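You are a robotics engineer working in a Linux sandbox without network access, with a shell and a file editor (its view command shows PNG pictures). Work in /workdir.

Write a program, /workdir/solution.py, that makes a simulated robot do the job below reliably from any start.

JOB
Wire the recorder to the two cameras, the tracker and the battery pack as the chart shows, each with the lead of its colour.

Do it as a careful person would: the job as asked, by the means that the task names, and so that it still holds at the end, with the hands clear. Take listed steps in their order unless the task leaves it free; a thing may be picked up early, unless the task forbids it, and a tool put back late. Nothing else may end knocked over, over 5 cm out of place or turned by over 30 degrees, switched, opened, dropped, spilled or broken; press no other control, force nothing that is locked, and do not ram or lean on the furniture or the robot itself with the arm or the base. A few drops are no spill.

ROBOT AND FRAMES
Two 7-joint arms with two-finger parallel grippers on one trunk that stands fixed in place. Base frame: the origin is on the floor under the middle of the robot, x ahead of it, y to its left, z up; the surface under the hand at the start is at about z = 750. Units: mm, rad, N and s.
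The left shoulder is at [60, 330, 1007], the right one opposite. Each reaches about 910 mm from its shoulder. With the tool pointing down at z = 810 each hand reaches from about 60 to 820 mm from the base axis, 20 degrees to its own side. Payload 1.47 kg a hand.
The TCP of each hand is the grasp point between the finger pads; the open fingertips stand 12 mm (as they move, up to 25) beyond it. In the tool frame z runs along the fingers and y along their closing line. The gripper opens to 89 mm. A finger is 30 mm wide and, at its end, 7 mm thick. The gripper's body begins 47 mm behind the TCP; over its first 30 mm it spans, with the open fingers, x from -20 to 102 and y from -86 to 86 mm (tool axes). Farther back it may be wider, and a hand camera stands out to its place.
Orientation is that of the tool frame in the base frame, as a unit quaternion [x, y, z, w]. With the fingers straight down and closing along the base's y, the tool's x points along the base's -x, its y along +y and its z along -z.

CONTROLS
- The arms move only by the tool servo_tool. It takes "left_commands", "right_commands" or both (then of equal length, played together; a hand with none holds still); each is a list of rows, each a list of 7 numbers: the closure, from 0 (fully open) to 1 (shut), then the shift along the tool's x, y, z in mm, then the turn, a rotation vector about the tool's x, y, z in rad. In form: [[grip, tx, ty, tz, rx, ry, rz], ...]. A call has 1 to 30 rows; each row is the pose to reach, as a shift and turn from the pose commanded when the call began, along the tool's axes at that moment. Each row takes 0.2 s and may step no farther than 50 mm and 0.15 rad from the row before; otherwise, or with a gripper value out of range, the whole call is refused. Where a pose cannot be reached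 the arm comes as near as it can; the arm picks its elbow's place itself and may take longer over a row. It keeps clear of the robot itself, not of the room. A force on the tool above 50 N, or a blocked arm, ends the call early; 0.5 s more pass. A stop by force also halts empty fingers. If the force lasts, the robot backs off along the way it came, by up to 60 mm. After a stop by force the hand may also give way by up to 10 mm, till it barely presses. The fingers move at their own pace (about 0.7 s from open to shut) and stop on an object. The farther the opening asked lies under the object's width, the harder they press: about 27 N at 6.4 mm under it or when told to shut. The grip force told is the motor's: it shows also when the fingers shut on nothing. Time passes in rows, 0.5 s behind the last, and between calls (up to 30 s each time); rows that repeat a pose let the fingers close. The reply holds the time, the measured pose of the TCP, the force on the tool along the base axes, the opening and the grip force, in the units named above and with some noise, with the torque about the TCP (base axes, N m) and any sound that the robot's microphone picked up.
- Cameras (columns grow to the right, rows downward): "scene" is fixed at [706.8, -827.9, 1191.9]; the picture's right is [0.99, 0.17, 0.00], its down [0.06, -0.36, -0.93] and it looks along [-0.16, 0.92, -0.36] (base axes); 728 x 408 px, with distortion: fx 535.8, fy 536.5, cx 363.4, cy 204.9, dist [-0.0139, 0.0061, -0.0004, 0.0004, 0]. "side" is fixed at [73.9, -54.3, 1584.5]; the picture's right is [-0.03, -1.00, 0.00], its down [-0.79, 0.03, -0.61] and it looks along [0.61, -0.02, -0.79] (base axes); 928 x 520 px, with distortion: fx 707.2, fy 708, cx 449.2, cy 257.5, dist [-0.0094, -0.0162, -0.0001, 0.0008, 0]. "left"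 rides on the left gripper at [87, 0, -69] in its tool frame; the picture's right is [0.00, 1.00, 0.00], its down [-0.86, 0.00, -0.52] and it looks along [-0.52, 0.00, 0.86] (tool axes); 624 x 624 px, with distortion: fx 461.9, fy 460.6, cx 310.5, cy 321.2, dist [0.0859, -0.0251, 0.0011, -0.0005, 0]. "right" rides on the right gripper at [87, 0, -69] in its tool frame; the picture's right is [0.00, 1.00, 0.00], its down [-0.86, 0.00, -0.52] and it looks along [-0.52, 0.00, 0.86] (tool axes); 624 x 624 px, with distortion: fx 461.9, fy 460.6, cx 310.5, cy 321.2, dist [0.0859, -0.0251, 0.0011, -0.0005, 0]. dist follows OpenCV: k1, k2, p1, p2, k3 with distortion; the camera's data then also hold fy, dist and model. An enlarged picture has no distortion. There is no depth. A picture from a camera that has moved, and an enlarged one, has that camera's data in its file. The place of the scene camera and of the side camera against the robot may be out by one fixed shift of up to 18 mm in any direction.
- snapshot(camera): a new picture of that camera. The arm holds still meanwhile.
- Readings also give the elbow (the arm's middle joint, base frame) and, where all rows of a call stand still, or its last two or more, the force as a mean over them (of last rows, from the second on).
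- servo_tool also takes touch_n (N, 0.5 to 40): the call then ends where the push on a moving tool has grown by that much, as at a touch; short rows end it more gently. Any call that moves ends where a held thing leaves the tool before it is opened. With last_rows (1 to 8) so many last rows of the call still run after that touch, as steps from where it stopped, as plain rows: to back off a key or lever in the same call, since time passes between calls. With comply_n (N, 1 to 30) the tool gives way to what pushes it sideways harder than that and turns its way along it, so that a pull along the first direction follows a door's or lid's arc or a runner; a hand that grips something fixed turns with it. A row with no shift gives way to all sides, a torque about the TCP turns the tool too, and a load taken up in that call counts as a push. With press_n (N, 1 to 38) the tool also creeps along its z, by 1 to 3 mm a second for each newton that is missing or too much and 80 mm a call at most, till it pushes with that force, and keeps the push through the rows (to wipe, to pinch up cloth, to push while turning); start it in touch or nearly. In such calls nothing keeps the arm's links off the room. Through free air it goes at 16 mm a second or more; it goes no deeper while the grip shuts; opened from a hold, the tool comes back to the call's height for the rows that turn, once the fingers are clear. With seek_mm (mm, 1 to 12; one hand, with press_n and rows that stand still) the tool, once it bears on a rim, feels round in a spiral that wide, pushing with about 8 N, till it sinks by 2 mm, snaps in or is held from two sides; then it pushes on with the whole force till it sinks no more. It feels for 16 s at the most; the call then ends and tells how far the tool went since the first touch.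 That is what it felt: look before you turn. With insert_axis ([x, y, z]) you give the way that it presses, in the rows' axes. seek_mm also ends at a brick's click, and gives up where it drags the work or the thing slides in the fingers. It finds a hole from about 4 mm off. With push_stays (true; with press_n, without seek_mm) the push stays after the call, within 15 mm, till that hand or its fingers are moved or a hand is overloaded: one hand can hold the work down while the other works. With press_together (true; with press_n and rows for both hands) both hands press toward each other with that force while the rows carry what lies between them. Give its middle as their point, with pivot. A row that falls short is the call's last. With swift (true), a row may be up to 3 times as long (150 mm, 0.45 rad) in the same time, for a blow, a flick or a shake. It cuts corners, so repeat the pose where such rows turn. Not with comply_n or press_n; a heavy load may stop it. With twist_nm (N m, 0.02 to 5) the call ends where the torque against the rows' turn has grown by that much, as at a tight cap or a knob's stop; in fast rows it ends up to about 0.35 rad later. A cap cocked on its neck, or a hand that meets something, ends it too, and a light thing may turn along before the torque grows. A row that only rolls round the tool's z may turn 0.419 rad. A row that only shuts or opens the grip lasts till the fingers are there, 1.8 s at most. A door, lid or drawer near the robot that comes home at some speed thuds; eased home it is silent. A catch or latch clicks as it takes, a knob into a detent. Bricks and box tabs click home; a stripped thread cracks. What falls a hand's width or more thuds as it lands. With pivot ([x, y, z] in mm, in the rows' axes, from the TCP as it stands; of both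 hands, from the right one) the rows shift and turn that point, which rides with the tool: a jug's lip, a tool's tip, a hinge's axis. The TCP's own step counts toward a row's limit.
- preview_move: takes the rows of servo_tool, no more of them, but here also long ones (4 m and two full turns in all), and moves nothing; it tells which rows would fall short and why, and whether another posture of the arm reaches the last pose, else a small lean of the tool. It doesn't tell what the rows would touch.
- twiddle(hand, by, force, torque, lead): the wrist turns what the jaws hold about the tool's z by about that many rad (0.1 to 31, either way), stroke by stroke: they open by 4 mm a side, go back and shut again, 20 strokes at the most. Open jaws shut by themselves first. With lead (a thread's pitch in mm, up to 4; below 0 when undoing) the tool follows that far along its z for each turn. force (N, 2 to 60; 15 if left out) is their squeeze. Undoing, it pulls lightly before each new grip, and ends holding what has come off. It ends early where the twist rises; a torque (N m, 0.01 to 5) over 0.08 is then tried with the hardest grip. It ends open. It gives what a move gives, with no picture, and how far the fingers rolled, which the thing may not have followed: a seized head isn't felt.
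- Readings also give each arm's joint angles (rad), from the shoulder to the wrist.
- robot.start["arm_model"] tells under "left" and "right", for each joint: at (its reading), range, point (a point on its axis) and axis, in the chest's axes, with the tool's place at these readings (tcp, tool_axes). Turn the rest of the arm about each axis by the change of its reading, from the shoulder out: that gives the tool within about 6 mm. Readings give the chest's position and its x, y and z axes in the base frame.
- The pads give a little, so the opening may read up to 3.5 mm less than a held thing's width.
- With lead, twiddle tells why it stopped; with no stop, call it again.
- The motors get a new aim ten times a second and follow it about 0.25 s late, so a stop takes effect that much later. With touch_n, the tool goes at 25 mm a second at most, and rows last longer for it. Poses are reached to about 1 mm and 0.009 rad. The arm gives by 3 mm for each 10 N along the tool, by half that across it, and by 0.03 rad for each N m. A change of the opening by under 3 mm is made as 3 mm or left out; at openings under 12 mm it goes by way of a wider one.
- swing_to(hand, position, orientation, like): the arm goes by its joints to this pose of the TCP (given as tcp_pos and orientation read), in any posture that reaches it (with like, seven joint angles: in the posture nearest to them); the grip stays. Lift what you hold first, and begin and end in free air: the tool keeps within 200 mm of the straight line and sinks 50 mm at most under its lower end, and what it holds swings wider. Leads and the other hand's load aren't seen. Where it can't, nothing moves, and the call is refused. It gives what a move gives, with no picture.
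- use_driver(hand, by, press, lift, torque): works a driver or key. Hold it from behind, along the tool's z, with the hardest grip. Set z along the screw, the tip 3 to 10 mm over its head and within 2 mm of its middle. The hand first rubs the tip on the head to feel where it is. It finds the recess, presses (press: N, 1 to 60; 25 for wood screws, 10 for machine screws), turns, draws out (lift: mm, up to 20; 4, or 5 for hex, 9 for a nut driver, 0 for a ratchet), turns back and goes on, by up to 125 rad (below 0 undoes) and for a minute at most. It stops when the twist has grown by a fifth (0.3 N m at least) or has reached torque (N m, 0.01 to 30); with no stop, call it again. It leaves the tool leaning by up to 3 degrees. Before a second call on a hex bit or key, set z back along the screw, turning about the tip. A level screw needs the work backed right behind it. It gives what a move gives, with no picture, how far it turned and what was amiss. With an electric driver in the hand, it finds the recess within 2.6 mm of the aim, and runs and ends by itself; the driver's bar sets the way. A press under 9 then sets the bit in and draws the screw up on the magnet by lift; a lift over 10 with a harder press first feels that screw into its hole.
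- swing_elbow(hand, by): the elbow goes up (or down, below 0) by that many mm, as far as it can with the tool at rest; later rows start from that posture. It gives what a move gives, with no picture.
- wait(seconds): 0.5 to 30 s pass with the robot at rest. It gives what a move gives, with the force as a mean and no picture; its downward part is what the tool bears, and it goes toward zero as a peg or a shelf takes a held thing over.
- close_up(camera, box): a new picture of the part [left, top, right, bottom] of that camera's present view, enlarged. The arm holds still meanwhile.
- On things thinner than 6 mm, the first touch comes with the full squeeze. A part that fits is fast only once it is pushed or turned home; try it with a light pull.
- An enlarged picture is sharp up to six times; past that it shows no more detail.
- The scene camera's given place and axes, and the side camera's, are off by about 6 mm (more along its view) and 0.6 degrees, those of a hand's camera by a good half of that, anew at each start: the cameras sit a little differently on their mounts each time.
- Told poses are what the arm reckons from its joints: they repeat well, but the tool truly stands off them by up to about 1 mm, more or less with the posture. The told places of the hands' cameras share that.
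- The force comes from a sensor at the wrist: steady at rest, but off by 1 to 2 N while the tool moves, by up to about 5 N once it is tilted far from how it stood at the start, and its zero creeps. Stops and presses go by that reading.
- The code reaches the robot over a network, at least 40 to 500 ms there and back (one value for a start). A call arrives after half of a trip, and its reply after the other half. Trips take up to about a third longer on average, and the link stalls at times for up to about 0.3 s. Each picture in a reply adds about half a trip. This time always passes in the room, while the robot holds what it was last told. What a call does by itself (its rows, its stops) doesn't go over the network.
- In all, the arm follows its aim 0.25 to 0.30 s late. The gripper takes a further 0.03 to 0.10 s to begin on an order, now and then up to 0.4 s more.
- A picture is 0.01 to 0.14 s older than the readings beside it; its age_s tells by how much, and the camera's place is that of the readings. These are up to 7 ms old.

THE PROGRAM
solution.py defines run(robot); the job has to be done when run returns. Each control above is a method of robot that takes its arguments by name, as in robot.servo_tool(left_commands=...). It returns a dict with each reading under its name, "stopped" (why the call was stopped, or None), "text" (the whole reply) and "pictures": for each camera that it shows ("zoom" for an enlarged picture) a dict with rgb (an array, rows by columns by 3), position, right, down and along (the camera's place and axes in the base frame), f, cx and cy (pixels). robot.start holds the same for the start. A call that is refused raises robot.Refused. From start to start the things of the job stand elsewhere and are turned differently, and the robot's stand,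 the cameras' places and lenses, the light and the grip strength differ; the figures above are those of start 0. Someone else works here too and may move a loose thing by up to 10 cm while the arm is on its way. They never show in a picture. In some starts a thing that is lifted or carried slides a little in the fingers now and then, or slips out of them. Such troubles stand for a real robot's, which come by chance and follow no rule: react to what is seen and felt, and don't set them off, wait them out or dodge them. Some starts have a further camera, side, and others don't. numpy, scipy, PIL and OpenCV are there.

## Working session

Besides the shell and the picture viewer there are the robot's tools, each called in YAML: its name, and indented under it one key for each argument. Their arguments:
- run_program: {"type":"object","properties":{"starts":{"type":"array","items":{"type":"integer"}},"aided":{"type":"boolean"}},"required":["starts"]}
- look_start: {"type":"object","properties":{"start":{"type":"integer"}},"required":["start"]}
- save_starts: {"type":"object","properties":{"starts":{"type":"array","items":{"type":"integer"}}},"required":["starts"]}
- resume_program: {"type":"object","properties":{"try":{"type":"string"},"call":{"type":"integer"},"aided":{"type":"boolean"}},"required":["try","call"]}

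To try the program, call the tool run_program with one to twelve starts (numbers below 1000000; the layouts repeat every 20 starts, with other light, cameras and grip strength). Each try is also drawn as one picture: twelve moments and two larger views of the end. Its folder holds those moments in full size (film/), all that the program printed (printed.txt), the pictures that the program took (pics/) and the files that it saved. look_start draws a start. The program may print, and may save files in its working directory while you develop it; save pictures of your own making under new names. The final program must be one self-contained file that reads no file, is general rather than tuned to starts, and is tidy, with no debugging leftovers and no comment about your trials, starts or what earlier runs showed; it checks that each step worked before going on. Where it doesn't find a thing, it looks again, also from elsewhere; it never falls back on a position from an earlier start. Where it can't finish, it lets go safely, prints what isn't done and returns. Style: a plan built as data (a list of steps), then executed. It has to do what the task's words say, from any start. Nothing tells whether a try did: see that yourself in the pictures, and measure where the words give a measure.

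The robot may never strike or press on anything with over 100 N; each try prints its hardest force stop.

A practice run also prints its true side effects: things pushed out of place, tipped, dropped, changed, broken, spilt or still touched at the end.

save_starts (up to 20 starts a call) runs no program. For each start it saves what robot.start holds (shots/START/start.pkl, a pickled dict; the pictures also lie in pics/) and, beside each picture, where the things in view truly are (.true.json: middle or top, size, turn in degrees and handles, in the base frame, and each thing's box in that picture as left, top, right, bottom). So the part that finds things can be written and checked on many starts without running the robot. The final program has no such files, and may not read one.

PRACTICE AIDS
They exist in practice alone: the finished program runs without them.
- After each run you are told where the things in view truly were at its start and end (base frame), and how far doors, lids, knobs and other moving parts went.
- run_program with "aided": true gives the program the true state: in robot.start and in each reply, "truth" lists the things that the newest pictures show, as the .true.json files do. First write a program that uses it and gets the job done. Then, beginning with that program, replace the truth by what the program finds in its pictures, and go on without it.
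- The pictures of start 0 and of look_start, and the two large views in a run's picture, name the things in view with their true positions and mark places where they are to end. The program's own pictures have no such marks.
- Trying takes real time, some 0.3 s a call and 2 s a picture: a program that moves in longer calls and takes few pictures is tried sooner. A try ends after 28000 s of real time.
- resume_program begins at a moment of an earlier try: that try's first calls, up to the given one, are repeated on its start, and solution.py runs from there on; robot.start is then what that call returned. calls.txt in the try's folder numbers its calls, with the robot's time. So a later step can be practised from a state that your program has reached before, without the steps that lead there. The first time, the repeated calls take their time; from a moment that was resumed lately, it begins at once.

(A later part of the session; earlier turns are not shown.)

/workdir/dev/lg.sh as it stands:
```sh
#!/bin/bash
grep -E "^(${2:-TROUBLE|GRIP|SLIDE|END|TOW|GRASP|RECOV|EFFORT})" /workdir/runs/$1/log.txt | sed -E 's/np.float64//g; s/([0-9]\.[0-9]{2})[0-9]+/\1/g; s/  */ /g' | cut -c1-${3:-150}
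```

```bash
cd /workdir; cat src/40_grasp.py src/50_arms.py
```

```text
# ---------------------------------------------------------------- choosing grasps

FINGER_END = 24.7
GRASP_BEHIND = 20
HOVER, LEAST_ROOM = 1.2, 1.2
CROWDED = 20
WRIST_TURN = 145
Grasp = namedtuple("Grasp", "place opening cost")


def finger_ends(opening):
    """Points on the ends of both fingers, in the hand's frame."""
    return np.array([(x, side * (opening / 2 + y), -FINGER_END)
                     for x in np.linspace(-15, 15, 9) for side in (-1, 1) for y in (0, 3.5, 7)])


@functools.lru_cache(None)
def hand_shape(opening):
    """Points on the outside of the hand, in the hand's frame: finger tips, fingers, links, knuckles and body."""
    pad = opening / 2
    knuckle = 52 + 0.4 * opening
    outlines = [(height, 15.5, pad + 7) for height in (0, 3.5)]
    outlines += [(height, 16, pad + 13.5) for height in range(7, 70, 4)]
    outlines += [(height, 11, pad + height - 26) for height in range(42, 57, 2)]
    outlines += [(57, 11, y) for y in np.linspace(pad + 31, knuckle, 8)] + [(64, 11, knuckle)]
    outlines += [(70, 20, y) for y in np.linspace(0, knuckle, 8)] + [(100, 35, 55), (160, 45, 55), (230, 65, 65)]
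    points = [(x * depth, side * y, height - FINGER_END) for height, depth, y in outlines
              for x in np.linspace(-1, 1, 7) for side in (-1, 1)]
    return np.array(points + [(x, y, 72 - FINGER_END) for x in (-102, -72, -40) for y in (-17, 17)])


def box_distance(points, low, high):
    beyond = np.maximum(np.array(low) - points, points - np.array(high))
    return np.linalg.norm(np.maximum(beyond, 0), axis=-1) + np.minimum(beyond.max(-1), 0)


def room_at(points, chart, seated):
    """How far the points keep from the rail, the chart and the plugs already in their sockets."""
    boxes = [((a, 0, 0), (b, DEVICE_DEPTH, DEVICE_TOP)) for a, b in DEVICE_SPANS]
    boxes += [((u - 11, 21, 0), (u + 11, 43, 67.5)) for u in (85, 365)]
    boxes += [((-38, 4, -5), (488, 45.5, 3))]
    boxes += [((s.u - 9, -BODY - 2 * BOOT, SOCKET_Z - 8), (s.u + 9, 0, SOCKET_Z + 8)) for s in seated]
    dome = np.linalg.norm(points - [0, 32, DEVICE_TOP], axis=-1) - 14
    return min(dome.min(), chart.into(points)[:, 2].min() - 4,
               *(box_distance(points, *box).min() for box in boxes))


def hand_over(point, angles, opening, aside, height):
    """The hand's place that has its fingers around a point, and so high above the table."""
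    axes = axes_of(angles)
    z = height - (finger_ends(opening) @ axes[2]).min()
    return Frame(point + axes[:, 2] * (z - point[2]) / axes[2, 2] + aside * axes[:, 1], axes)


class GraspChooser:
    """Tries leans and openings for a grasp, against the reach, the fixed things and the other leads."""

    def __init__(self, arms, table, chart, seated):
        self.arms, self.table, self.chart, self.seated = arms, table, chart, seated
        self.clutter = {colour: table.besides(colour) for colour in COLOURS}

    def best(self, hand, colour, point, heading, leans, gaps, highest):
        if turn_between(heading, self.arms.easy_heading(hand, point)) > WRIST_TURN:
            return None
        grasps = []
        for (pitch, roll), (opening, aside, height) in itertools.product(leans, gaps):
            place = hand_over(point, (heading, pitch, roll), opening, aside, height)
            if self.arms.spare_reach(hand, place) < 0 or place.out(-FINGER_END * UP)[2] > highest:
                continue
            room = room_at(place.out(hand_shape(opening)), self.chart, self.seated)
            if room < LEAST_ROOM:
                continue
            swept = place.out(np.concatenate([finger_ends(w) for w in (opening + 3, opening - 4, 4)]))
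            touched = np.count_nonzero(self.clutter[colour][self.table.cell(swept)] > 0.5)
            cost = abs(roll) + 0.6 * abs(pitch) + 2 * abs(aside) + height + 3 * max(0.0, 4 - room) - 0.3 * opening
            grasps.append(Grasp(place, opening, cost + (CROWDED + 10 + touched) * (touched > 1)))
        return min(grasps, key=lambda grasp: grasp.cost, default=None)

    def for_plug(self, hand, plug, backwards):
        """A grasp on a plug's body; backwards, the camera stands over the nose instead of the cable."""
        leans = [(pitch, roll) for pitch in (0, -8, 8, -16, 16) for roll in (0, -4, 4, -8, 8, -12, 12)]
        gaps = [(plug.across + more, aside, HOVER) for more, aside in ((11, 0), (6, 0), (7, -2), (7, 2))]
        return self.best(hand, plug.colour, plug.frame.out([-GRASP_BEHIND, 0, 0]),
                         plug.heading + 180 * backwards, leans, gaps, plug.tall - 5)

    def pinch_at(self, hand, colour, lead, point, heading, highest):
        """A pinch across whatever part of a lead lies at a point."""
        if turn_between(heading, self.arms.easy_heading(hand, point)) > 90:
            heading += 180
        frame = pose(point, heading)
        x, y, _ = frame.into(lead).T
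        between = y[(abs(x) < 16) & (abs(y) < 20)]
        gaps = [(round(np.ptp(between) + more), 0, height) for more in (8, 13) for height in (HOVER, 4.5)]
        return self.best(hand, colour, frame.out([0, (between.min() + between.max()) / 2, 0]), heading,
                         [(0, 0), (0, -4), (0, 4)], gaps, highest)

    def for_dragging(self, hand, colour, plugs, near, tried):
        """A pinch on a lead, as close to a point as there is room for; the gaps between the devices give room."""
        lead = self.table.lead(colour)
        spots = []
        for point in lead[np.argsort(np.linalg.norm(lead - near, axis=1))][:1600:24]:
            around = lead[np.linalg.norm(lead - point, axis=1) < 22]
            if len(around) > 100:
                spots.append((point, heading_of(np.linalg.svd(around - around.mean(0), False)[2][0])))
        for (_, first), (second, _) in zip(DEVICE_SPANS, DEVICE_SPANS[1:]):
            middle = (first + second) / 2
            spots += [(np.r_[middle, point[1:]], 180) for point in lead[abs(lead[:, 0] - middle) < 11][::40]]
        grasps = []
        for point, heading in spots:
            at_plug = any(np.linalg.norm(plug.middle - point) < 38 for plug in plugs)
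            grasp = self.pinch_at(hand, colour, lead, point, heading, 5 if at_plug else 2.5)
            if grasp:
                repeats = sum(np.linalg.norm((point - spot)[:2]) < 15 for spot in tried)
                grasps.append(grasp._replace(cost=grasp.cost + 0.2 * np.linalg.norm(point - near) + 25 * repeats))
        return min(grasps, key=lambda grasp: grasp.cost, default=None)
# ---------------------------------------------------------------- moving the arms

TOOL_TO_HAND = np.diag([-1.0, 1.0, -1.0])
CAMERA_AT, CAMERA_TILT = np.array([-87.0, 0, 69]), 31
FULL_OPENING = 89
WRIST_UP, REACH = 247, 705
PARKED = {"left": pose((-140, 40, 260), 175), "right": pose((470, -50, 240), 190)}
POSTURES = {"left": [-1.43, 0.87, 2.33, 2.37, -0.59, 1.48, 0.3], "right": [0.13, 0.63, -0.2, 1.13, 0.12, 1.42, 0.5]}


def aimed(target, heading, tilt, distance):
    """The hand's place that has its camera look at the target, tilted so far from straight down."""
    pitch = tilt - CAMERA_TILT
    camera = np.array(target, float) + distance * axes_of((heading, tilt, 0))[:, 2]
    return pose(camera - axes_of((heading, pitch, 0)) @ CAMERA_AT, heading, pitch)


class Arms:
    """Both arms, driven in a working frame. A hand's frame has its fingers down and its camera behind."""

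    def __init__(self, robot):
        self.robot, self.reading = robot, robot.start
        self.base = pose((0, 0, 0))
        self.mounts = {hand: np.zeros(6) for hand in HANDS}
        self.closure = {hand: max(0.0, 1 - self.width(hand) / FULL_OPENING) for hand in HANDS}
        self.cameras = {hand: self.place(hand).inverse() * View(robot.start["pictures"][hand], hand).told
                        for hand in HANDS}
        chest = np.array(robot.start["chest position"])
        self.shoulders = {hand: chest + robot.start["arm_model"][hand]["point"][0] for hand in HANDS}
        self.held = {}

    def place(self, hand):
        axes = Rotation.from_quat(self.reading[hand + "_orientation"]).as_matrix() @ TOOL_TO_HAND
        return self.base.inverse() * Frame(self.reading[hand + "_tcp_pos"], axes)

    def width(self, hand):
        return self.reading[hand + "_gripper_width"]

    def force(self, hand):
        return np.array(self.reading[hand + "_contact_force"]) @ self.base.axes

    def holds(self, hand):
        """Whether the plug that a hand took is still between its fingers."""
        if hand in self.held and self.width(hand) < self.held[hand].across - 2.5:
            del self.held[hand]
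        return hand in self.held

    def inward(self, hand, position):
        """The heading from a position to the hand's shoulder."""
        return heading_of(self.base.into(self.shoulders[hand]) - position)

    def easy_heading(self, hand, position):
        """The heading that leaves the last wrist joint in the middle of its range."""
        return self.inward(hand, position) - 28 * (hand == "left")

    def spare_reach(self, hand, place):
        return REACH - np.linalg.norm(place.out(WRIST_UP * UP) - self.base.into(self.shoulders[hand]))

    def drawn_in(self, hand, place, suits=lambda place: True):
        """The place, shifted towards the shoulder until it is within reach and suits."""
        for _ in range(30):
            if self.spare_reach(hand, place) >= 0 and suits(place):
                break
            place = pose(10 * toward(self.inward(hand, place.origin))) * place
        return place

    def leaning(self, hand, position):
        """The hand at a position, square to the rail, and leaning to its shoulder as far as its reach needs."""
        axis = toward(self.inward(hand, np.array(position)) + 90)
        for lean in range(0, 55, 5):
            place = Frame(position, Rotation.from_rotvec(lean * axis, degrees=True).as_matrix() @ axes_of((180, 0, 0)))
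            if self.spare_reach(hand, place) > 10:
                break
        return place

    def way(self, hand, goal):
        """Position and angles of a hand now and at its goal, with headings that don't wind up the wrist."""
        wound = np.degrees(self.reading[hand + "_joint angles"][-1]) * (1 if hand == "left" else -1)
        ends = np.array([np.r_[place.origin, angles_of(place.axes)] for place in (self.place(hand), goal)])
        middle = self.easy_heading(hand, ends[0, :3])
        ends[0, 3] = nearest_turn(ends[0, 3], middle + wound)
        ends[1, 3] = nearest_turn(ends[1, 3], nearest_turn(self.easy_heading(hand, ends[1, :3]), middle))
        return ends

    def row(self, hand, place):
        step = self.place(hand).inverse() * place
        turn = Rotation.from_matrix(step.axes).as_rotvec()
        return [self.closure[hand], *map(float, TOOL_TO_HAND @ step.origin), *map(float, TOOL_TO_HAND @ turn)]

    def play(self, rows, **options):
        loads = {hand: self.held[hand] for hand in rows if hand in self.held}
        self.reading = self.robot.servo_tool(**{hand + "_commands": r for hand, r in rows.items()}, **options)
        for hand, plug in loads.items():
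            if not self.holds(hand):
                raise Trouble(f"the {plug.colour} plug slipped out of the {hand} hand")
        return not self.reading["stopped"]

    def try_move(self, goals, step=45, turn=8, **options):
        """Take hands straight to their goals, and tell whether they got there."""
        for _ in range(8):
            ways = {hand: self.way(hand, goal) for hand, goal in goals.items()}
            count = max(1 + int(max(np.linalg.norm((b - a)[:3]) / step, abs(b - a)[3:].sum() / turn))
                        for a, b in ways.values())
            parts = np.arange(1, min(count, 20) + 1)[:, None] / count
            rows = {hand: [self.row(hand, pose(point[:3], *point[3:])) for point in a + parts * (b - a)]
                    for hand, (a, b) in ways.items()}
            if not self.play(rows, **options):
                return False
            if count <= 20:
                break
        return all(np.linalg.norm(self.place(hand).origin - goal.origin) < 8 for hand, goal in goals.items())

    def move(self, goals, **options):
        if not self.try_move(goals, **options):
            raise Trouble("a hand did not get where it was sent")

    def shift(self, hand, by, step=20):
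        """Shift a hand from where it was last told to be."""
        count = 1 + int(np.linalg.norm(by) / step)
        along = TOOL_TO_HAND @ (np.array(by, float) @ self.place(hand).axes)
        self.play({hand: [[self.closure[hand], *map(float, along * k / count), 0, 0, 0] for k in range(1, count + 1)]})

    def rise(self, hand, z):
        lacking = z - self.place(hand).origin[2]
        if lacking > 10:
            self.try_move({hand: self.drawn_in(hand, pose(lacking * UP) * self.place(hand))}, step=25)

    def settle(self, hand):
        """Swing a hand to its parking place, in a posture that keeps the shoulder clear of its stops."""
        if abs(np.subtract(self.reading[hand + "_joint angles"], POSTURES[hand])).max() > 0.3:
            goal = self.base * PARKED[hand]
            with contextlib.suppress(self.robot.Refused):
                self.reading = self.robot.swing_to(
                    hand=hand, position=goal.origin.tolist(), like=POSTURES[hand],
                    orientation=Rotation.from_matrix(goal.axes @ TOOL_TO_HAND).as_quat().tolist())

    def park(self, hand):
        """Take an empty hand up and out of the way."""
        if np.linalg.norm(self.place(hand).origin - PARKED[hand].origin) > 8:
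            self.rise(hand, 130)
            self.try_move({hand: PARKED[hand]})
        self.settle(hand)

    def jaws(self, hand, opening):
        if opening:
            self.held.pop(hand, None)
        if not opening or abs(opening - self.width(hand)) > 0.8:
            self.closure[hand] = float(np.clip(1 - opening / FULL_OPENING, 0, 1))
            self.play({hand: [[self.closure[hand], 0, 0, 0, 0, 0, 0]]})

    def rest(self):
        self.reading = self.robot.wait(seconds=0.5)

    def look_from(self, hand, place):
        """A picture taken with the hand at a place, or as near to it as it gets."""
        self.try_move({hand: place})
        self.rest()
        view = View(self.robot.snapshot(camera=hand)["pictures"][hand], hand, self.width(hand) > 85)
        view.frame = self.base.inverse() * view.told.nudged(self.mounts[hand])
        return view

    def look_in_hand(self, hand, point, radius=34):
        """An enlarged picture of what the fingers hold; the point and the view are in the hand's frame."""
        lens = View(self.robot.start["pictures"][hand], hand)
        lens.frame = self.cameras[hand].nudged(self.mounts[hand])
        half = radius * lens.scale_at(point)
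        middle = np.clip(lens.project(point), half, np.array(lens.rgb.shape[1::-1]) - half)
        reply = self.robot.close_up(camera=hand, box=[int(x) for x in np.r_[middle - half, middle + half]])
        view = View(reply["pictures"]["zoom"], hand, darkest=12)
        view.frame = lens.frame
        return view
```

```bash
cd /workdir; cat src/60_bench.py src/70_plugs.py; cat dev/dbg.py
```

```text
# ---------------------------------------------------------------- what is known of the bench

Lead = namedtuple("Lead", "plugs covers")
LOOKOUTS = [(500, 200, 480), (620, 220, 440), (420, 280, 500)]
SOCKET_VIEWS = {
    "right": [(370, 25, 45, 260), (420, 140, 42, 220), (380, 100, 58, 210), (300, 115, 38, 200)],
    "left": [(100, 90, 45, 240), (60, 55, 40, 200), (120, 90, 62, 210), (60, 135, 45, 200)],
}
CHART_VIEWS = [((220, 370, 150), 75, 65, 480), ((200, 370, 150), 90, 55, 430), ((220, 350, 130), 60, 60, 520)]

SURVEY_VIEWS = {"left": [(90, -25, 90), (90, 130, 270)], "right": [(350, -50, 180), (390, 130, 270)]}


class Bench:
    def __init__(self, arms):
        self.arms = arms
        self.rail_tries, self.rail_found = 0, False
        self.chart, self.wiring = None, {}
        self.table, self.leads, self.seated = None, {}, set()

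    def kinds(self, colour):
        return [socket.kind for socket in self.wiring[colour]]

    def empty_sockets(self, colour):
        return [socket for socket in self.wiring[colour] if socket not in self.seated]

    def chooser(self, table=None):
        return GraspChooser(self.arms, table or self.table, self.chart, self.seated)

    def room_for(self, place, opening):
        return room_at(place.out(hand_shape(opening)), self.chart, self.seated)

    def overview(self):
        """Pictures that look down on the table: at first those of the start, then new ones from elsewhere."""
        arms = self.arms
        arms.base, arms.mounts = pose((0, 0, 0)), {hand: np.zeros(6) for hand in HANDS}
        self.rail_tries += 1
        if self.rail_tries == 1:
            return [View(arms.robot.start["pictures"][hand], hand) for hand in HANDS]
        x, y, height = LOOKOUTS[(self.rail_tries - 2) % len(LOOKOUTS)]
        for hand in HANDS:
            arms.rise(hand, TABLE_Z + 280)
        return [arms.look_from(hand, aimed((x, side * y, TABLE_Z), 180, 0, height))
                for hand, side in zip(HANDS, (1, -1))]

    def find_rail(self):
        """Find the rail roughly, then fix it and both hand cameras by looking into its sockets."""
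        arms = self.arms
        arms.base = guess_rail(self.overview())
        for hand in SOCKET_VIEWS:
            arms.settle(hand)
        sightings, error = [], np.inf
        for hand, views in SOCKET_VIEWS.items():
            for u, heading, tilt, distance in views:
                view = arms.look_from(hand, aimed((u, 0, SOCKET_Z), heading, tilt, distance))
                sightings += sight_sockets(view, 10 if sightings else 16)
                if sightings:
                    arms.base, arms.mounts, error = adjust(arms.base, sightings)
            if sum(view.hand == hand for view, _, _ in sightings) < 5 or error > 1.0:
                raise Trouble("the sockets are not where the rail seemed to be")
            if hand == "right":
                arms.park(hand)
        self.rail_found = True
        _pk.dump(dict(base=(arms.base.origin, arms.base.axes), mounts=arms.mounts), open('cal.pkl', 'wb'))  #dev
        LOG('CAL', arms.base.origin, angles_of(arms.base.axes)[0], arms.mounts, error, [sum(view.hand == hand for view, _, _ in sightings) for hand in HANDS])  #dev

    def read_chart(self):
        for aim in CHART_VIEWS:
            view = self.arms.look_from("left", aimed(*aim))
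            self.chart = find_chart(view)
            colours = self.chart and read_chart(view, self.chart)
            LOG('CHART', self.chart and self.chart.origin, self.chart and angles_of(self.chart.axes), colours)  #dev
            if colours:
                self.wiring = {colour: [s for s, c in zip(SOCKETS, colours) if c == colour] for colour in COLOURS}
                return
        raise Trouble("the chart could not be read")

    def survey(self):
        """Look down in front of the rail and behind it; note the loose leads and any socket that has emptied."""
        arms = self.arms
        views = []
        arms.park("right")
        for hand, aims in SURVEY_VIEWS.items():
            arms.jaws(hand, FULL_OPENING)
            arms.rise(hand, 130)
            views += [arms.look_from(hand, aimed((u, v, 0), heading, 0, 340)) for u, v, heading in aims]
            arms.park(hand)
        self.table = TableMap(views, self.chart)
        emptied = {socket for colour, sockets in self.wiring.items() for socket in sockets if socket in self.seated
                   and not seen_in_socket(self.table.view_of((socket.u, -BODY)), socket, colour)}
        self.seated -= emptied
        self.leads = {colour: self.find_lead(colour) for colour in COLOURS if self.empty_sockets(colour)}
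        if emptied:
            raise Trouble("a plug is no longer in its socket")

    def find_lead(self, colour):
        """A lead's loose plugs from left to right, one of each kind that it needs, and what lies on it."""
        kinds = [socket.kind for socket in self.empty_sockets(colour)]
        found = self.table.plugs(colour, kinds, self.seated)
        count = min(len(found), len(kinds))
        choices = [[fits[kind] for fits, kind in zip(some, order)]
                   for some in itertools.combinations(found, count) for order in itertools.permutations(kinds)]
        plugs = sorted(min(choices, key=lambda plugs: sum(map(doubt, plugs))), key=lambda plug: plug.middle[0])
        covers = self.table.covers(colour, plugs[0].tail, plugs[1].tail) if len(plugs) == 2 else {}
        LOG('LEAD', colour, [(p.kind.name, p.middle.round(), round(p.heading), p.on_side, round(p.misfit, 2)) for p in plugs], {c: int(n) for c, n in covers.items() if n})  #dev
        return Lead(plugs, covers)

    def look_at_plug(self, hand, expected, backwards):
        """Hover over the place of a plug and find it anew; gives the plug and the best grasp on it, if any."""
        arms = self.arms
        arms.jaws(hand, 35)
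        for _ in range(3):
            near = expected.middle
            heading = expected.heading + 180 * backwards
            easy = arms.easy_heading(hand, near)
            hover = pose((near[0], near[1], 135), np.clip(nearest_turn(heading, easy), easy - 120, easy + 120))
            if near[1] < 0:
                hover.origin[1] -= max(0.0, hover.out(CAMERA_AT)[1])
            view = arms.look_from(hand, arms.drawn_in(hand, hover, lambda place: self.room_for(place, 35) > 13))
            table = TableMap([view], self.chart, [(c - 160, c + 160) for c in near[:2]])
            self.table.add(view, slack=100)
            plugs = [fits[expected.kind] for fits in table.plugs(expected.colour, [expected.kind], self.seated)]
            plug = min(plugs, key=lambda plug: np.linalg.norm(plug.middle - near), default=None)
            if plug is None:
                break
            LOG('SEEN', plug.colour, plug.kind.name, plug.on_side, plug.frame.out([(plug.kind.nose - 38) / 2, 0, 0]), plug.heading, plug.misfit)  #dev
            if np.linalg.norm((plug.middle - near)[:2]) < 35 and turn_between(plug.heading, expected.heading) < 30:
                return plug, self.chooser(table).for_plug(hand, plug, backwards)
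            expected = plug
        raise Trouble(f"the {expected.colour} plug is not where it was")

# ---------------------------------------------------------------- handling single plugs

SLIDE_SPREADS = [3, 1, 3, 0, 8, 1]
SEARCH = [(0, 0), (0, -1.5), (0, 1.5), (1.5, 0), (-1.5, 0), (0, -3), (0, 3),
          (1.5, -1.5), (-1.5, -1.5), (1.5, 1.5), (-1.5, 1.5)]
FEED, GIVE = 2.5, 0.2
FACE_PUSH, HARDEST_PUSH = 12, 21


class Fingers:
    """Takes plugs up, puts them down and pushes them home. Held plugs are kept in the hand's frame."""

    def __init__(self, arms, bench):
        self.arms, self.bench = arms, bench
        self.as_gripped = {}

    def close_on(self, hand, grasp):
        """Lower the fingers along their own line into a grasp and shut them, unless something is in the way."""
        arms = self.arms
        LOG('GRASP', grasp.place.origin, angles_of(grasp.place.axes), grasp.opening, grasp.cost)  #dev
        arms.jaws(hand, grasp.opening)
        arms.move({hand: grasp.place * pose(75 * UP)})
        for height, step in ((5, 5), (5, 3), (0, 2)):
            goal = grasp.place * pose(height * UP)
            if np.linalg.norm(arms.place(hand).origin - goal.origin) > 2:
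                arms.try_move({hand: goal}, step=step, touch_n=5)
        if np.linalg.norm(arms.place(hand).origin - grasp.place.origin) > 4.5:
            return False
        arms.jaws(hand, 0)
        return True

    def let_go(self, hand, margin=9):
        arms = self.arms
        arms.jaws(hand, arms.width(hand) + margin)
        arms.shift(hand, 75 * arms.place(hand).axes[:, 2])

    def pick(self, hand, plug, grasp, backwards):
        """Grip a plug and lift it, if the fingers close to its width."""
        arms = self.arms
        if not self.close_on(hand, grasp):
            self.let_go(hand, 0)
            return False
        kind, width = plug.kind, arms.width(hand)
        lying = arms.place(hand).inverse() * plug.frame
        frame = pose(lying.origin * [1, 0, 1], 180 * backwards, angles_of(lying.axes)[1])
        plug = Plug(plug.colour, kind, frame, abs(width - kind.height) < abs(width - kind.width))
        if abs(width - plug.across) > 1.4:
            self.let_go(hand)
            return False
        arms.held[hand] = plug
        arms.move({hand: arms.place(hand) * pose(75 * UP)}, step=20)
        return True

    def sits_well(self, hand):
        """Whether a picture shows the lifted plug where it should be; later pictures are compared with this one."""
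        plug = self.arms.held[hand]
        view = self.arms.look_in_hand(hand, plug.middle)
        seen = fit_outline(view, plug, [6, 1, 0, 0, 0, 1], held=True)
        self.as_gripped[hand] = plug, fit_outline(view, seen, SLIDE_SPREADS, held=True)
        along = plug.frame.into(seen.frame.origin)[0]
        LOG('GRIP', hand, plug.kind.name, self.arms.width(hand), plug.frame.origin, round(along, 1), round(seen.misfit, 2), self.as_gripped[hand][1].tip - plug.tip, angles_of(self.as_gripped[hand][1].frame.axes), round(self.as_gripped[hand][1].misfit, 2))  #dev
        return abs(along) < 3.5 and seen.misfit < 0.35

    def take(self, hand, plug, backwards):
        """Find a plug from close by and lift it; one that is on its side or sits badly is set down and taken anew."""
        for attempt in range(5):
            plug, grasp = self.bench.look_at_plug(hand, plug, backwards)
            if grasp is None:
                raise Trouble(f"there is no room to grip the {plug.colour} plug")
            if self.pick(hand, plug, grasp, backwards):
                if not self.arms.held[hand].on_side and (self.sits_well(hand) or attempt > 1):
                    return
                plug = self.put_down(hand, plug.frame.origin, plug.heading)
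        raise Trouble(f"the {plug.colour} plug could not be gripped")

    def put_down(self, hand, spot, heading):
        """Set the held plug on the table near a spot, and give it as it should then lie."""
        arms, plug = self.arms, self.arms.held[hand]
        level = pose(plug.frame.origin, plug.heading)
        away = np.array([0, 1.0 if spot[1] > 0 else -1.0, 0])
        for distance, roll in itertools.product((0, 25, 50, 75), (50, -50) if plug.on_side else (0,)):
            lying = pose(spot + distance * away, heading)
            place = lying * pose((0, 0, 0), 0, 0, roll) * level.inverse()
            place.origin[2] += HOVER - place.out(hand_shape(plug.across + 9))[:, 2].min()
            if min(arms.spare_reach(hand, place), self.bench.room_for(place, plug.across + 9) - LEAST_ROOM) > 0:
                break
        else:
            raise Trouble(f"there is no room to put the {plug.colour} plug down")
        arms.move({hand: pose(70 * UP) * place}, step=25)
        arms.move({hand: pose(20 * UP) * place}, step=15)
        arms.try_move({hand: place}, step=4, touch_n=4)
        self.let_go(hand)
        return Plug(plug.colour, plug.kind, lying)

    def follow_slide(self, hand):
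        """Compare the held plug with how it looked when gripped; tell whether it is still plain how it sits."""
        gripped, before = self.as_gripped[hand]
        view = self.arms.look_in_hand(hand, self.arms.held[hand].middle)
        seen = fit_outline(view, before, SLIDE_SPREADS, held=True)
        frame = seen.frame * before.frame.inverse() * gripped.frame
        pitch = angles_of(frame.axes)[1]
        slid = gripped.at(pose(frame.origin * [1, 0, 1], gripped.heading, pitch))
        LOG('SLIDE', hand, slid.tip - gripped.tip, pitch - angles_of(gripped.frame.axes)[1], seen.misfit)  #dev
        if np.linalg.norm(slid.tip - gripped.tip) > 0.9 or abs(pitch - angles_of(gripped.frame.axes)[1]) > 5:
            self.arms.held[hand] = slid
        return seen.misfit < 0.4

    def place_at(self, hand, socket, gap):
        """The hand's place that has the held plug's nose so far before the socket; a round one may roll."""
        plug = self.arms.held[hand]
        for roll in (0, -6, -12, -18, -24) if socket.kind is BARREL else (0,):
            turned = pose((socket.u, 0, SOCKET_Z), 90, 0, roll) * plug.frame.inverse()
            if self.arms.spare_reach(hand, turned) > 5:
                break
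        return pose((0, -plug.kind.nose - gap, 0)) * turned

    def push_in(self, hand, aim):
        """Feed the held plug along the line of the aim, giving way to the side, and tell whether it is fast."""
        arms, tip = self.arms, self.arms.held[hand].tip
        zero, at = arms.force(hand), arms.place(hand).out(tip)
        force, met = np.zeros(3), None
        for _ in range(30):
            if met is None:
                last_free, sent = at, np.zeros(3)
            by = (0.6 * (aim - at) if met is None else GIVE * force) * [1, 0, 1] + [0, FEED, 0]
            arms.shift(hand, by)
            sent, at, force = sent + by, arms.place(hand).out(tip), arms.force(hand) - zero
            LOG('PUSH', at, force)  #dev
            snapped = "snap" in arms.reading["text"]
            if met is None and -force[1] > 2.5:
                met = at[1]
            if snapped or met is not None and -force[1] > (FACE_PUSH if at[1] < met + 1 else HARDEST_PUSH):
                break
        arms.shift(hand, at - last_free - sent - [0, 4, 0])
        fast = snapped and at[1] - arms.place(hand).out(tip)[1] < 1.8
        LOG('END', snapped, fast, arms.place(hand).out(tip), arms.force(hand) - zero)  #dev
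        if not fast:
            arms.shift(hand, (0, last_free[1] - at[1] - 8, 0), step=6)
        for _ in range(5 * fast):
            force = arms.force(hand) - zero
            if np.linalg.norm(force) < 2:
                break
            arms.shift(hand, force * [GIVE, 3 * GIVE, GIVE])
        return fast

    def find_socket(self, hand, socket, fussy):
        """Bring the held plug before its socket and try it there and round about."""
        arms = self.arms
        arms.move({hand: pose((0, 0, 35)) * self.place_at(hand, socket, 24)}, step=25)
        if not self.follow_slide(hand) and fussy:
            return False
        plug = arms.held[hand]
        home = self.place_at(hand, socket, -plug.kind.nose)
        if abs(angles_of(home.axes)[1]) > 22 or self.bench.room_for(home, plug.across) < 0.5:
            return False
        arms.move({hand: self.place_at(hand, socket, 14)}, step=12)
        return any(self.push_in(hand, np.array([socket.u + du, 0, SOCKET_Z + dz])) for du, dz in SEARCH)

    def put_before(self, hand, socket):
        return self.put_down(hand, np.array([socket.u, -socket.kind.nose - 25, 0]), 90)

    def plug_in(self, hand, socket):
        """Push the held plug home; if it has shifted too much for that, set it down and grip it anew."""
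        for attempt in range(3):
            if attempt:
                backwards = abs(self.arms.held[hand].heading) > 90
                self.take(hand, self.put_before(hand, socket), backwards)
            if self.find_socket(hand, socket, fussy=not attempt):
                self.bench.seated.add(socket)
                self.let_go(hand)
                self.arms.park(hand)
                return
        raise Trouble(f"the plug did not go into the {socket.name} socket")



# ======== development wrapper (not part of the final program)
import pickle as _pk, time as _time, sys as _sys
np.set_printoptions(precision=2, suppress=True, linewidth=200)
_TRUE = pose((399.3, 24.2, 750), -45)
_log = open('log.txt', 'w', buffering=1)
def LOG(*a): _b.print(*a, file=_log)
def _f(a, n=1): return '[' + ' '.join(f'{x:.{n}f}' for x in np.ravel(a)) + ']'
class Spy:
    def __init__(s, robot): s.r = robot; s.start = robot.start; s.Refused = robot.Refused; s.n = 0; s.truth = None; s.last = robot.start
    seen = set()
    def changed(s, t):
        k = (t['name'], *np.round(t['centre']), round(t['yaw']), round(t['tilt'])); new = k not in s.seen; s.seen.add(k); return new
    def __getattr__(s, name):
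        def call(**kw):
            r = getattr(s.r, name)(**kw); s.n += 1
            f = _sys._getframe(1); who = []
            while f and f.f_code.co_name not in ('run', '_run', '<module>'):
                if f.f_code.co_name not in ('play', '<lambda>', '<listcomp>'): who.append(f.f_code.co_name)
                f = f.f_back
            opts = {k: v for k, v in kw.items() if not k.endswith('_commands')}
            hands = [h for h in HANDS if h + '_commands' in kw]
            line = f"{s.n} {'<'.join(who[:3])} {opts or ''}"
            if 'left_tcp_pos' in r:
                s.last = r
                line = f"{r['time_s']:.0f}s " + line
                for h in hands or HANDS:
                    p = _TRUE.inverse() * Frame(r[h + '_tcp_pos'], Rotation.from_quat(r[h + '_orientation']).as_matrix() @ TOOL_TO_HAND)
                    line += f" | {h[0].upper()} {_f(p.origin)} {_f(angles_of(p.axes))} F{_f(np.array(r[h + '_contact_force']) @ _TRUE.axes)} w{r[h + '_gripper_width']}/{r[h + '_finger_force']:.0f} q{_f(r[h + '_joint angles'][5:])} e{_f(_TRUE.into(r[h + '_elbow']), 0)}"
                extra = [l for l in r['text'].split('\n') if not l.startswith(('time_s', 'left_', 'right_', 'chest', 'left joints', 'right joints', 'truth'))]
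                if extra: line += ' || ' + ' / '.join(extra)
            LOG(line)
            if r.get('truth') and r.get('pictures'):
                s.truth = r['truth']['things'] if isinstance(r['truth'], dict) else r['truth']
                LOG('     T', '; '.join(f"{t['name'][0]} {_f(_TRUE.into(t['centre']))} {(t['yaw'] + 135) % 360:.0f} t{t['tilt']:.0f}" for t in s.truth if t['name'].endswith('plug') and s.changed(t)))
            return r
        return call
import builtins as _b
def print(*a):
    if a[0].startswith(('Planning', 'All', 'Not', 'real')): _b.print(*a)
_run = run
def run(robot):
    t0 = _time.time(); spy = Spy(robot)
    _run(spy)
    print('real', round(_time.time() - t0), 'calls', spy.n)
```

```bash
cd /workdir; dev/lg.sh 019_start5 'STEP|TROUBLE|GRIP|SLIDE|END|TOW|GRASP|RECOV|EFFORT|DRAG' 130; ls runs/019_start5
```

```text
STEP find the rail
STEP read the chart
STEP look over the table
EFFORT {'red': (11.89), 'green': (68.81), 'blue': (11.63), 'yellow': (19.54)}
STEP lay the yellow lead ready
STEP take one of its plugs
GRASP [ 1.88 159.11 25.9 ] [177.09 -0. 0. ] 27 -6.89
GRIP left network 16.0 [ 20.22 0. -19.12] -0.5 0.12 [ 1.13 -0.01 -0.89] [-0.35 1.25 0. ] 0.09
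STEP take its other plug
TOW [365.46 176.3 7. ] [243.3 131.83 7. ] 200
GRASP [227.13 146.28 25.9 ] [-158.94 -0. 0. ] 27 -6.89
GRIP right network 16.0 [-20.3 0. -19.33] 0.4 0.16 [-1.59 -0.76 -1.4 ] [-179.5 -3.99 0.01] 0.13
STEP carry it over the rail
STEP plug it into the tracker socket
SLIDE left [ 0.54 0. -0.18] 1.12 0.12
END True True [-0.11 12.92 35.56] [-1.28 3.25 0.6 ]
STEP plug it into the recorder NET socket
SLIDE right [ 0.83 -0. 0.5 ] 2.18 0.13
END False False [164.26 6.93 35.96] [-0.01 2.55 0.5 ]
END False False [164.5 -1.71 33.62] [ 0. -0.14 0.2 ]
END True True [164.97 12.77 35.92] [ 0.54 8.06 -6.5 ]
STEP check the sockets and look over the table
STEP lay the green lead ready
DRAG left [107.14 85.69 6.5 ] [ 0. 70. 0.]
GRASP [151.09 128.8 25.9 ] [-137.6 -0. 0. ] 17 8.43
STEP take one of its plugs
GRASP [110.8 163.16 25.9 ] [-136.4 -0. 0. ] 24 -5.99
GRIP left barrel 13.3 [ 20.57 0. -20.31] -0.8 0.11 [ 0.74 -0.06 -0.97] [-0.42 0.7 -0. ] 0.09
STEP take its other plug
TOW [455.9 166. 6.5] [258.94 131.27 6.5 ] 190
GRASP [235.82 138.02 25.9 ] [-166.15 -0. 0. ] 24 -5.99
GRIP right barrel 13.3 [-19.14 0. -20.03] 0.7 0.11 [-0.6 -0.5 -0.69] [179.92 -1.13 0. ] 0.11
STEP carry it over the rail
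STEP plug it into the recorder POWER socket
SLIDE left [0.13 0. 0.02] 0.77 0.10
END True True [284.86 11.24 35.81] [-1.56 1.98 2.2 ]
STEP plug it into the battery socket
SLIDE right [ 0.22 -0. -0.34] -0.28 0.10
END True True [449.59 11.82 35.77] [ 1.76 3.33 -0.5 ]
STEP check the sockets and look over the table
STEP lay the blue lead ready
STEP take one of its plugs
GRASP [105.86 230.43 25.9 ] [165.81 -0. 0. ] 25 -6.3
GRIP left USB-C 13.9 [ 20.01 0. -21.5 ] -0.8 0.23 [-0.98 -0.1 -0.58] [-0.33 -3.15 -0. ] 0.24
STEP take its other plug
TOW [458.88 119.7 5.5 ] [319.41 131.9 5.5 ] 175
GRASP [311.68 130.33 25.9 ] [172.38 -0. 0. ] 28 -7.2
GRIP right USB-A 17.2 [-20.25 -0. -20.05] 0.3 0.12 [-0.03 -0.23 -0.77] [179.51 -0.87 0. ] 0.12
STEP carry it over the rail
STEP plug it into the camera B socket
SLIDE left [0.03 0. 0.14] 1.41 0.13
END True True [84.74 6.94 35.71] [1.9 2.06 1.7 ]
STEP plug it into the recorder CAM B socket
SLIDE right [ 0.24 -0. -0.31] -0.22 0.12
END True True [244.86 10.77 35.76] [ 1.33 4.32 -1.8 ]
STEP check the sockets and look over the table
STEP lay the red lead ready
STEP take one of its plugs
GRASP [-16.95 113.69 28.58] [174.42 -0. 8. ] 28 0.79
GRIP left USB-A 17.7 [ 20.66 0. -23.76] -1.8 0.21 [-1.3 1.43 -0.42] [ 1.96 0.34 -0. ] 0.2
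STEP take its other plug
TOW [356.85 74.06 5. ] [244.09 115.1 5. ] 160
GRASP [230.41 118.22 25.9 ] [157.7 -0. 0. ] 25 -6.3
GRIP right USB-C 13.9 [-20.3 -0. -20.88] 0.2 0.11 [-0.63 -0.28 -0.5 ] [179.81 -1.75 -0. ] 0.1
STEP carry it over the rail
STEP plug it into the recorder CAM A socket
SLIDE left [-0.49 0. 0.03] -0.42 0.20
END False False [205.13 2.29 35.91] [-0. 0.28 2.2 ]
END False False [205.64 -2.51 34.03] [-0.07 -0.21 -0.3 ]
END False False [205.09 -0.17 35.65] [ 0.07 0.07 -0.2 ]
END False False [205.08 1.8 35.83] [ 0.07 -0.64 0.4 ]
END False False [205.25 1. 35.9 ] [ 0.07 -0.64 -0.8 ]
END False False [205.27 0.31 31.53] [-0.5 0.35 0. ]
END False False [205.76 1.43 38.6 ] [ 0. 0. -0.6]
END False False [205.11 1.45 33.95] [ 0.07 0.07 -0.2 ]
END False False [204.75 5.05 35.3 ] [-0.86 3.25 2.8 ]
END False False [205.29 7.11 35.93] [-0.08 2.76 2.5 ]
END False False [203.16 -2.17 34.83] [ 0.28 -0.56 -0.7 ]
GRASP [208.48 -57.55 27.75] [102.6 8. 0. ] 23 0.95
GRIP left USB-A 16.8 [ 19.8 -0. -25.32] -2.1 0.13 [-1.84 0.06 0.5 ] [-0.2 -7.08 -0.03] 0.12
SLIDE left [-0.26 0. 0.18] -0.07 0.13
END True True [205.03 10.27 36.05] [0.42 3.11 2.2 ]
STEP plug it into the camera A socket
SLIDE right [-0.36 -0. 0.23] 1.00 0.08
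END False False [365.14 -1.33 34.08] [-0.07 0.07 0. ]
END False False [365.99 -2.74 32.28] [-0.21 0.07 -0.1 ]
END False False [365.28 -1.74 35.11] [ 0. -0.14 -0.1 ]
END False False [366.79 -1.17 33.81] [-0. 0.28 -0.1 ]
END True True [364.63 7.82 35.71] [ 2.25 4.81 -1.1 ]
STEP check the sockets and look over the table
cal.pkl
calls.txt
film
film.png
log.txt
pics
printed.txt
solution.py
```

```bash
cd /workdir; awk '/STEP plug it into the recorder NET/,/STEP check/' runs/019_start5/log.txt | grep -E '^(PUSH|END|SLIDE|     T)' | cut -c1-200 | head -60; grep CAL runs/019_start5/log.txt
```

```text
     T y [164.7 -50.6 71.0] 90 t90; y [-0.1 -11.7 36.0] 90 t90
SLIDE right [ 0.83 -0.    0.5 ] 2.186824944897571 0.13767439319404828
PUSH [164.88 -10.41  34.82] [-0.21 -0.07  0.1 ]
PUSH [165.3   -8.43  34.82] [ 0.07 -0.21  0.1 ]
PUSH [164.59  -6.03  34.52] [-0.07 -0.07  0.1 ]
PUSH [165.85  -2.91  35.72] [-0.    0.28  0.3 ]
PUSH [165.    -0.65  35.22] [-0.21  0.07  0.3 ]
PUSH [164.78   1.82  35.22] [-0.49 -1.2   1.  ]
PUSH [164.83   3.09  35.92] [-0.13 -3.39  3.8 ]
PUSH [164.83   4.52  35.93] [-0.41 -5.52  3.1 ]
PUSH [164.69   7.42  36.13] [-0.76 -5.16  2.3 ]
PUSH [164.77   8.07  36.15] [-1.04 -8.98  5.  ]
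PUSH [164.76   8.51  36.05] [ -0.89 -11.81   5.  ]
PUSH [164.88   9.07  36.03] [ -0.73 -15.63   5.3 ]
PUSH [164.94   9.19  35.99] [ -1.22 -17.96   4.9 ]
PUSH [164.93   9.48  35.89] [ -1.35 -22.63   5.5 ]
END False False [164.26   6.93  35.96] [-0.01  2.55  0.5 ]
PUSH [164.52  -7.37  35.02] [0.14 0.   0.  ]
PUSH [165.08  -5.39  33.22] [ 0.14 -0.14  0.  ]
PUSH [164.65  -2.84  32.82] [0.14 0.   0.1 ]
PUSH [165.56  -0.51  33.92] [ 0.35  0.07 -0.2 ]
PUSH [165.01   1.52  33.99] [-0.35 -2.9   1.7 ]
PUSH [165.03   1.61  34.  ] [-0.26 -6.93  3.8 ]
PUSH [165.04   1.64  34.03] [ -0.46 -11.67   5.7 ]
PUSH [165.02   1.89  34.07] [ -1.86 -16.91   6.5 ]
END False False [164.5   -1.71  33.62] [ 0.   -0.14  0.2 ]
PUSH [165.09  -9.63  36.02] [-0.21  0.07  0.2 ]
PUSH [164.8   -7.37  35.82] [-0.28 -0.    0.  ]
PUSH [164.58  -4.47  36.82] [ 0.14 -0.14  0.2 ]
PUSH [165.49  -2.14  35.62] [-0.28 -0.14  0.  ]
PUSH [164.85   0.48  36.92] [-0.35  0.07  0.  ]
PUSH [164.92   2.39  35.72] [-0.7  -0.85 -1.  ]
PUSH [164.74   3.73  35.8 ] [-1.33 -4.18 -0.6 ]
PUSH [164.87   6.7   35.7 ] [-1.12 -3.4  -1.6 ]
PUSH [164.86   7.37  35.75] [-1.18 -6.3   0.1 ]
PUSH [164.99   8.2   35.61] [-1.1 -9.9  2.5]
PUSH [164.82   9.11  35.59] [ -1.73 -13.09   3.9 ]
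PUSH [164.96  12.82  35.75] [-0.68 -8.35 -0.5 ]
END True True [164.97  12.77  35.92] [ 0.54  8.06 -6.5 ]
CAL [399.48  24.54 751.01] -45.161530407501694 {'left': array([-0.02, -1.6 , -0.1 ,  0.37, -0.31,  0.55]), 'right': array([ 0.64, -2.31, -7.  ,  0.15, -0.12, -0.03])} 0.22489778484373346 [14, 13]
```

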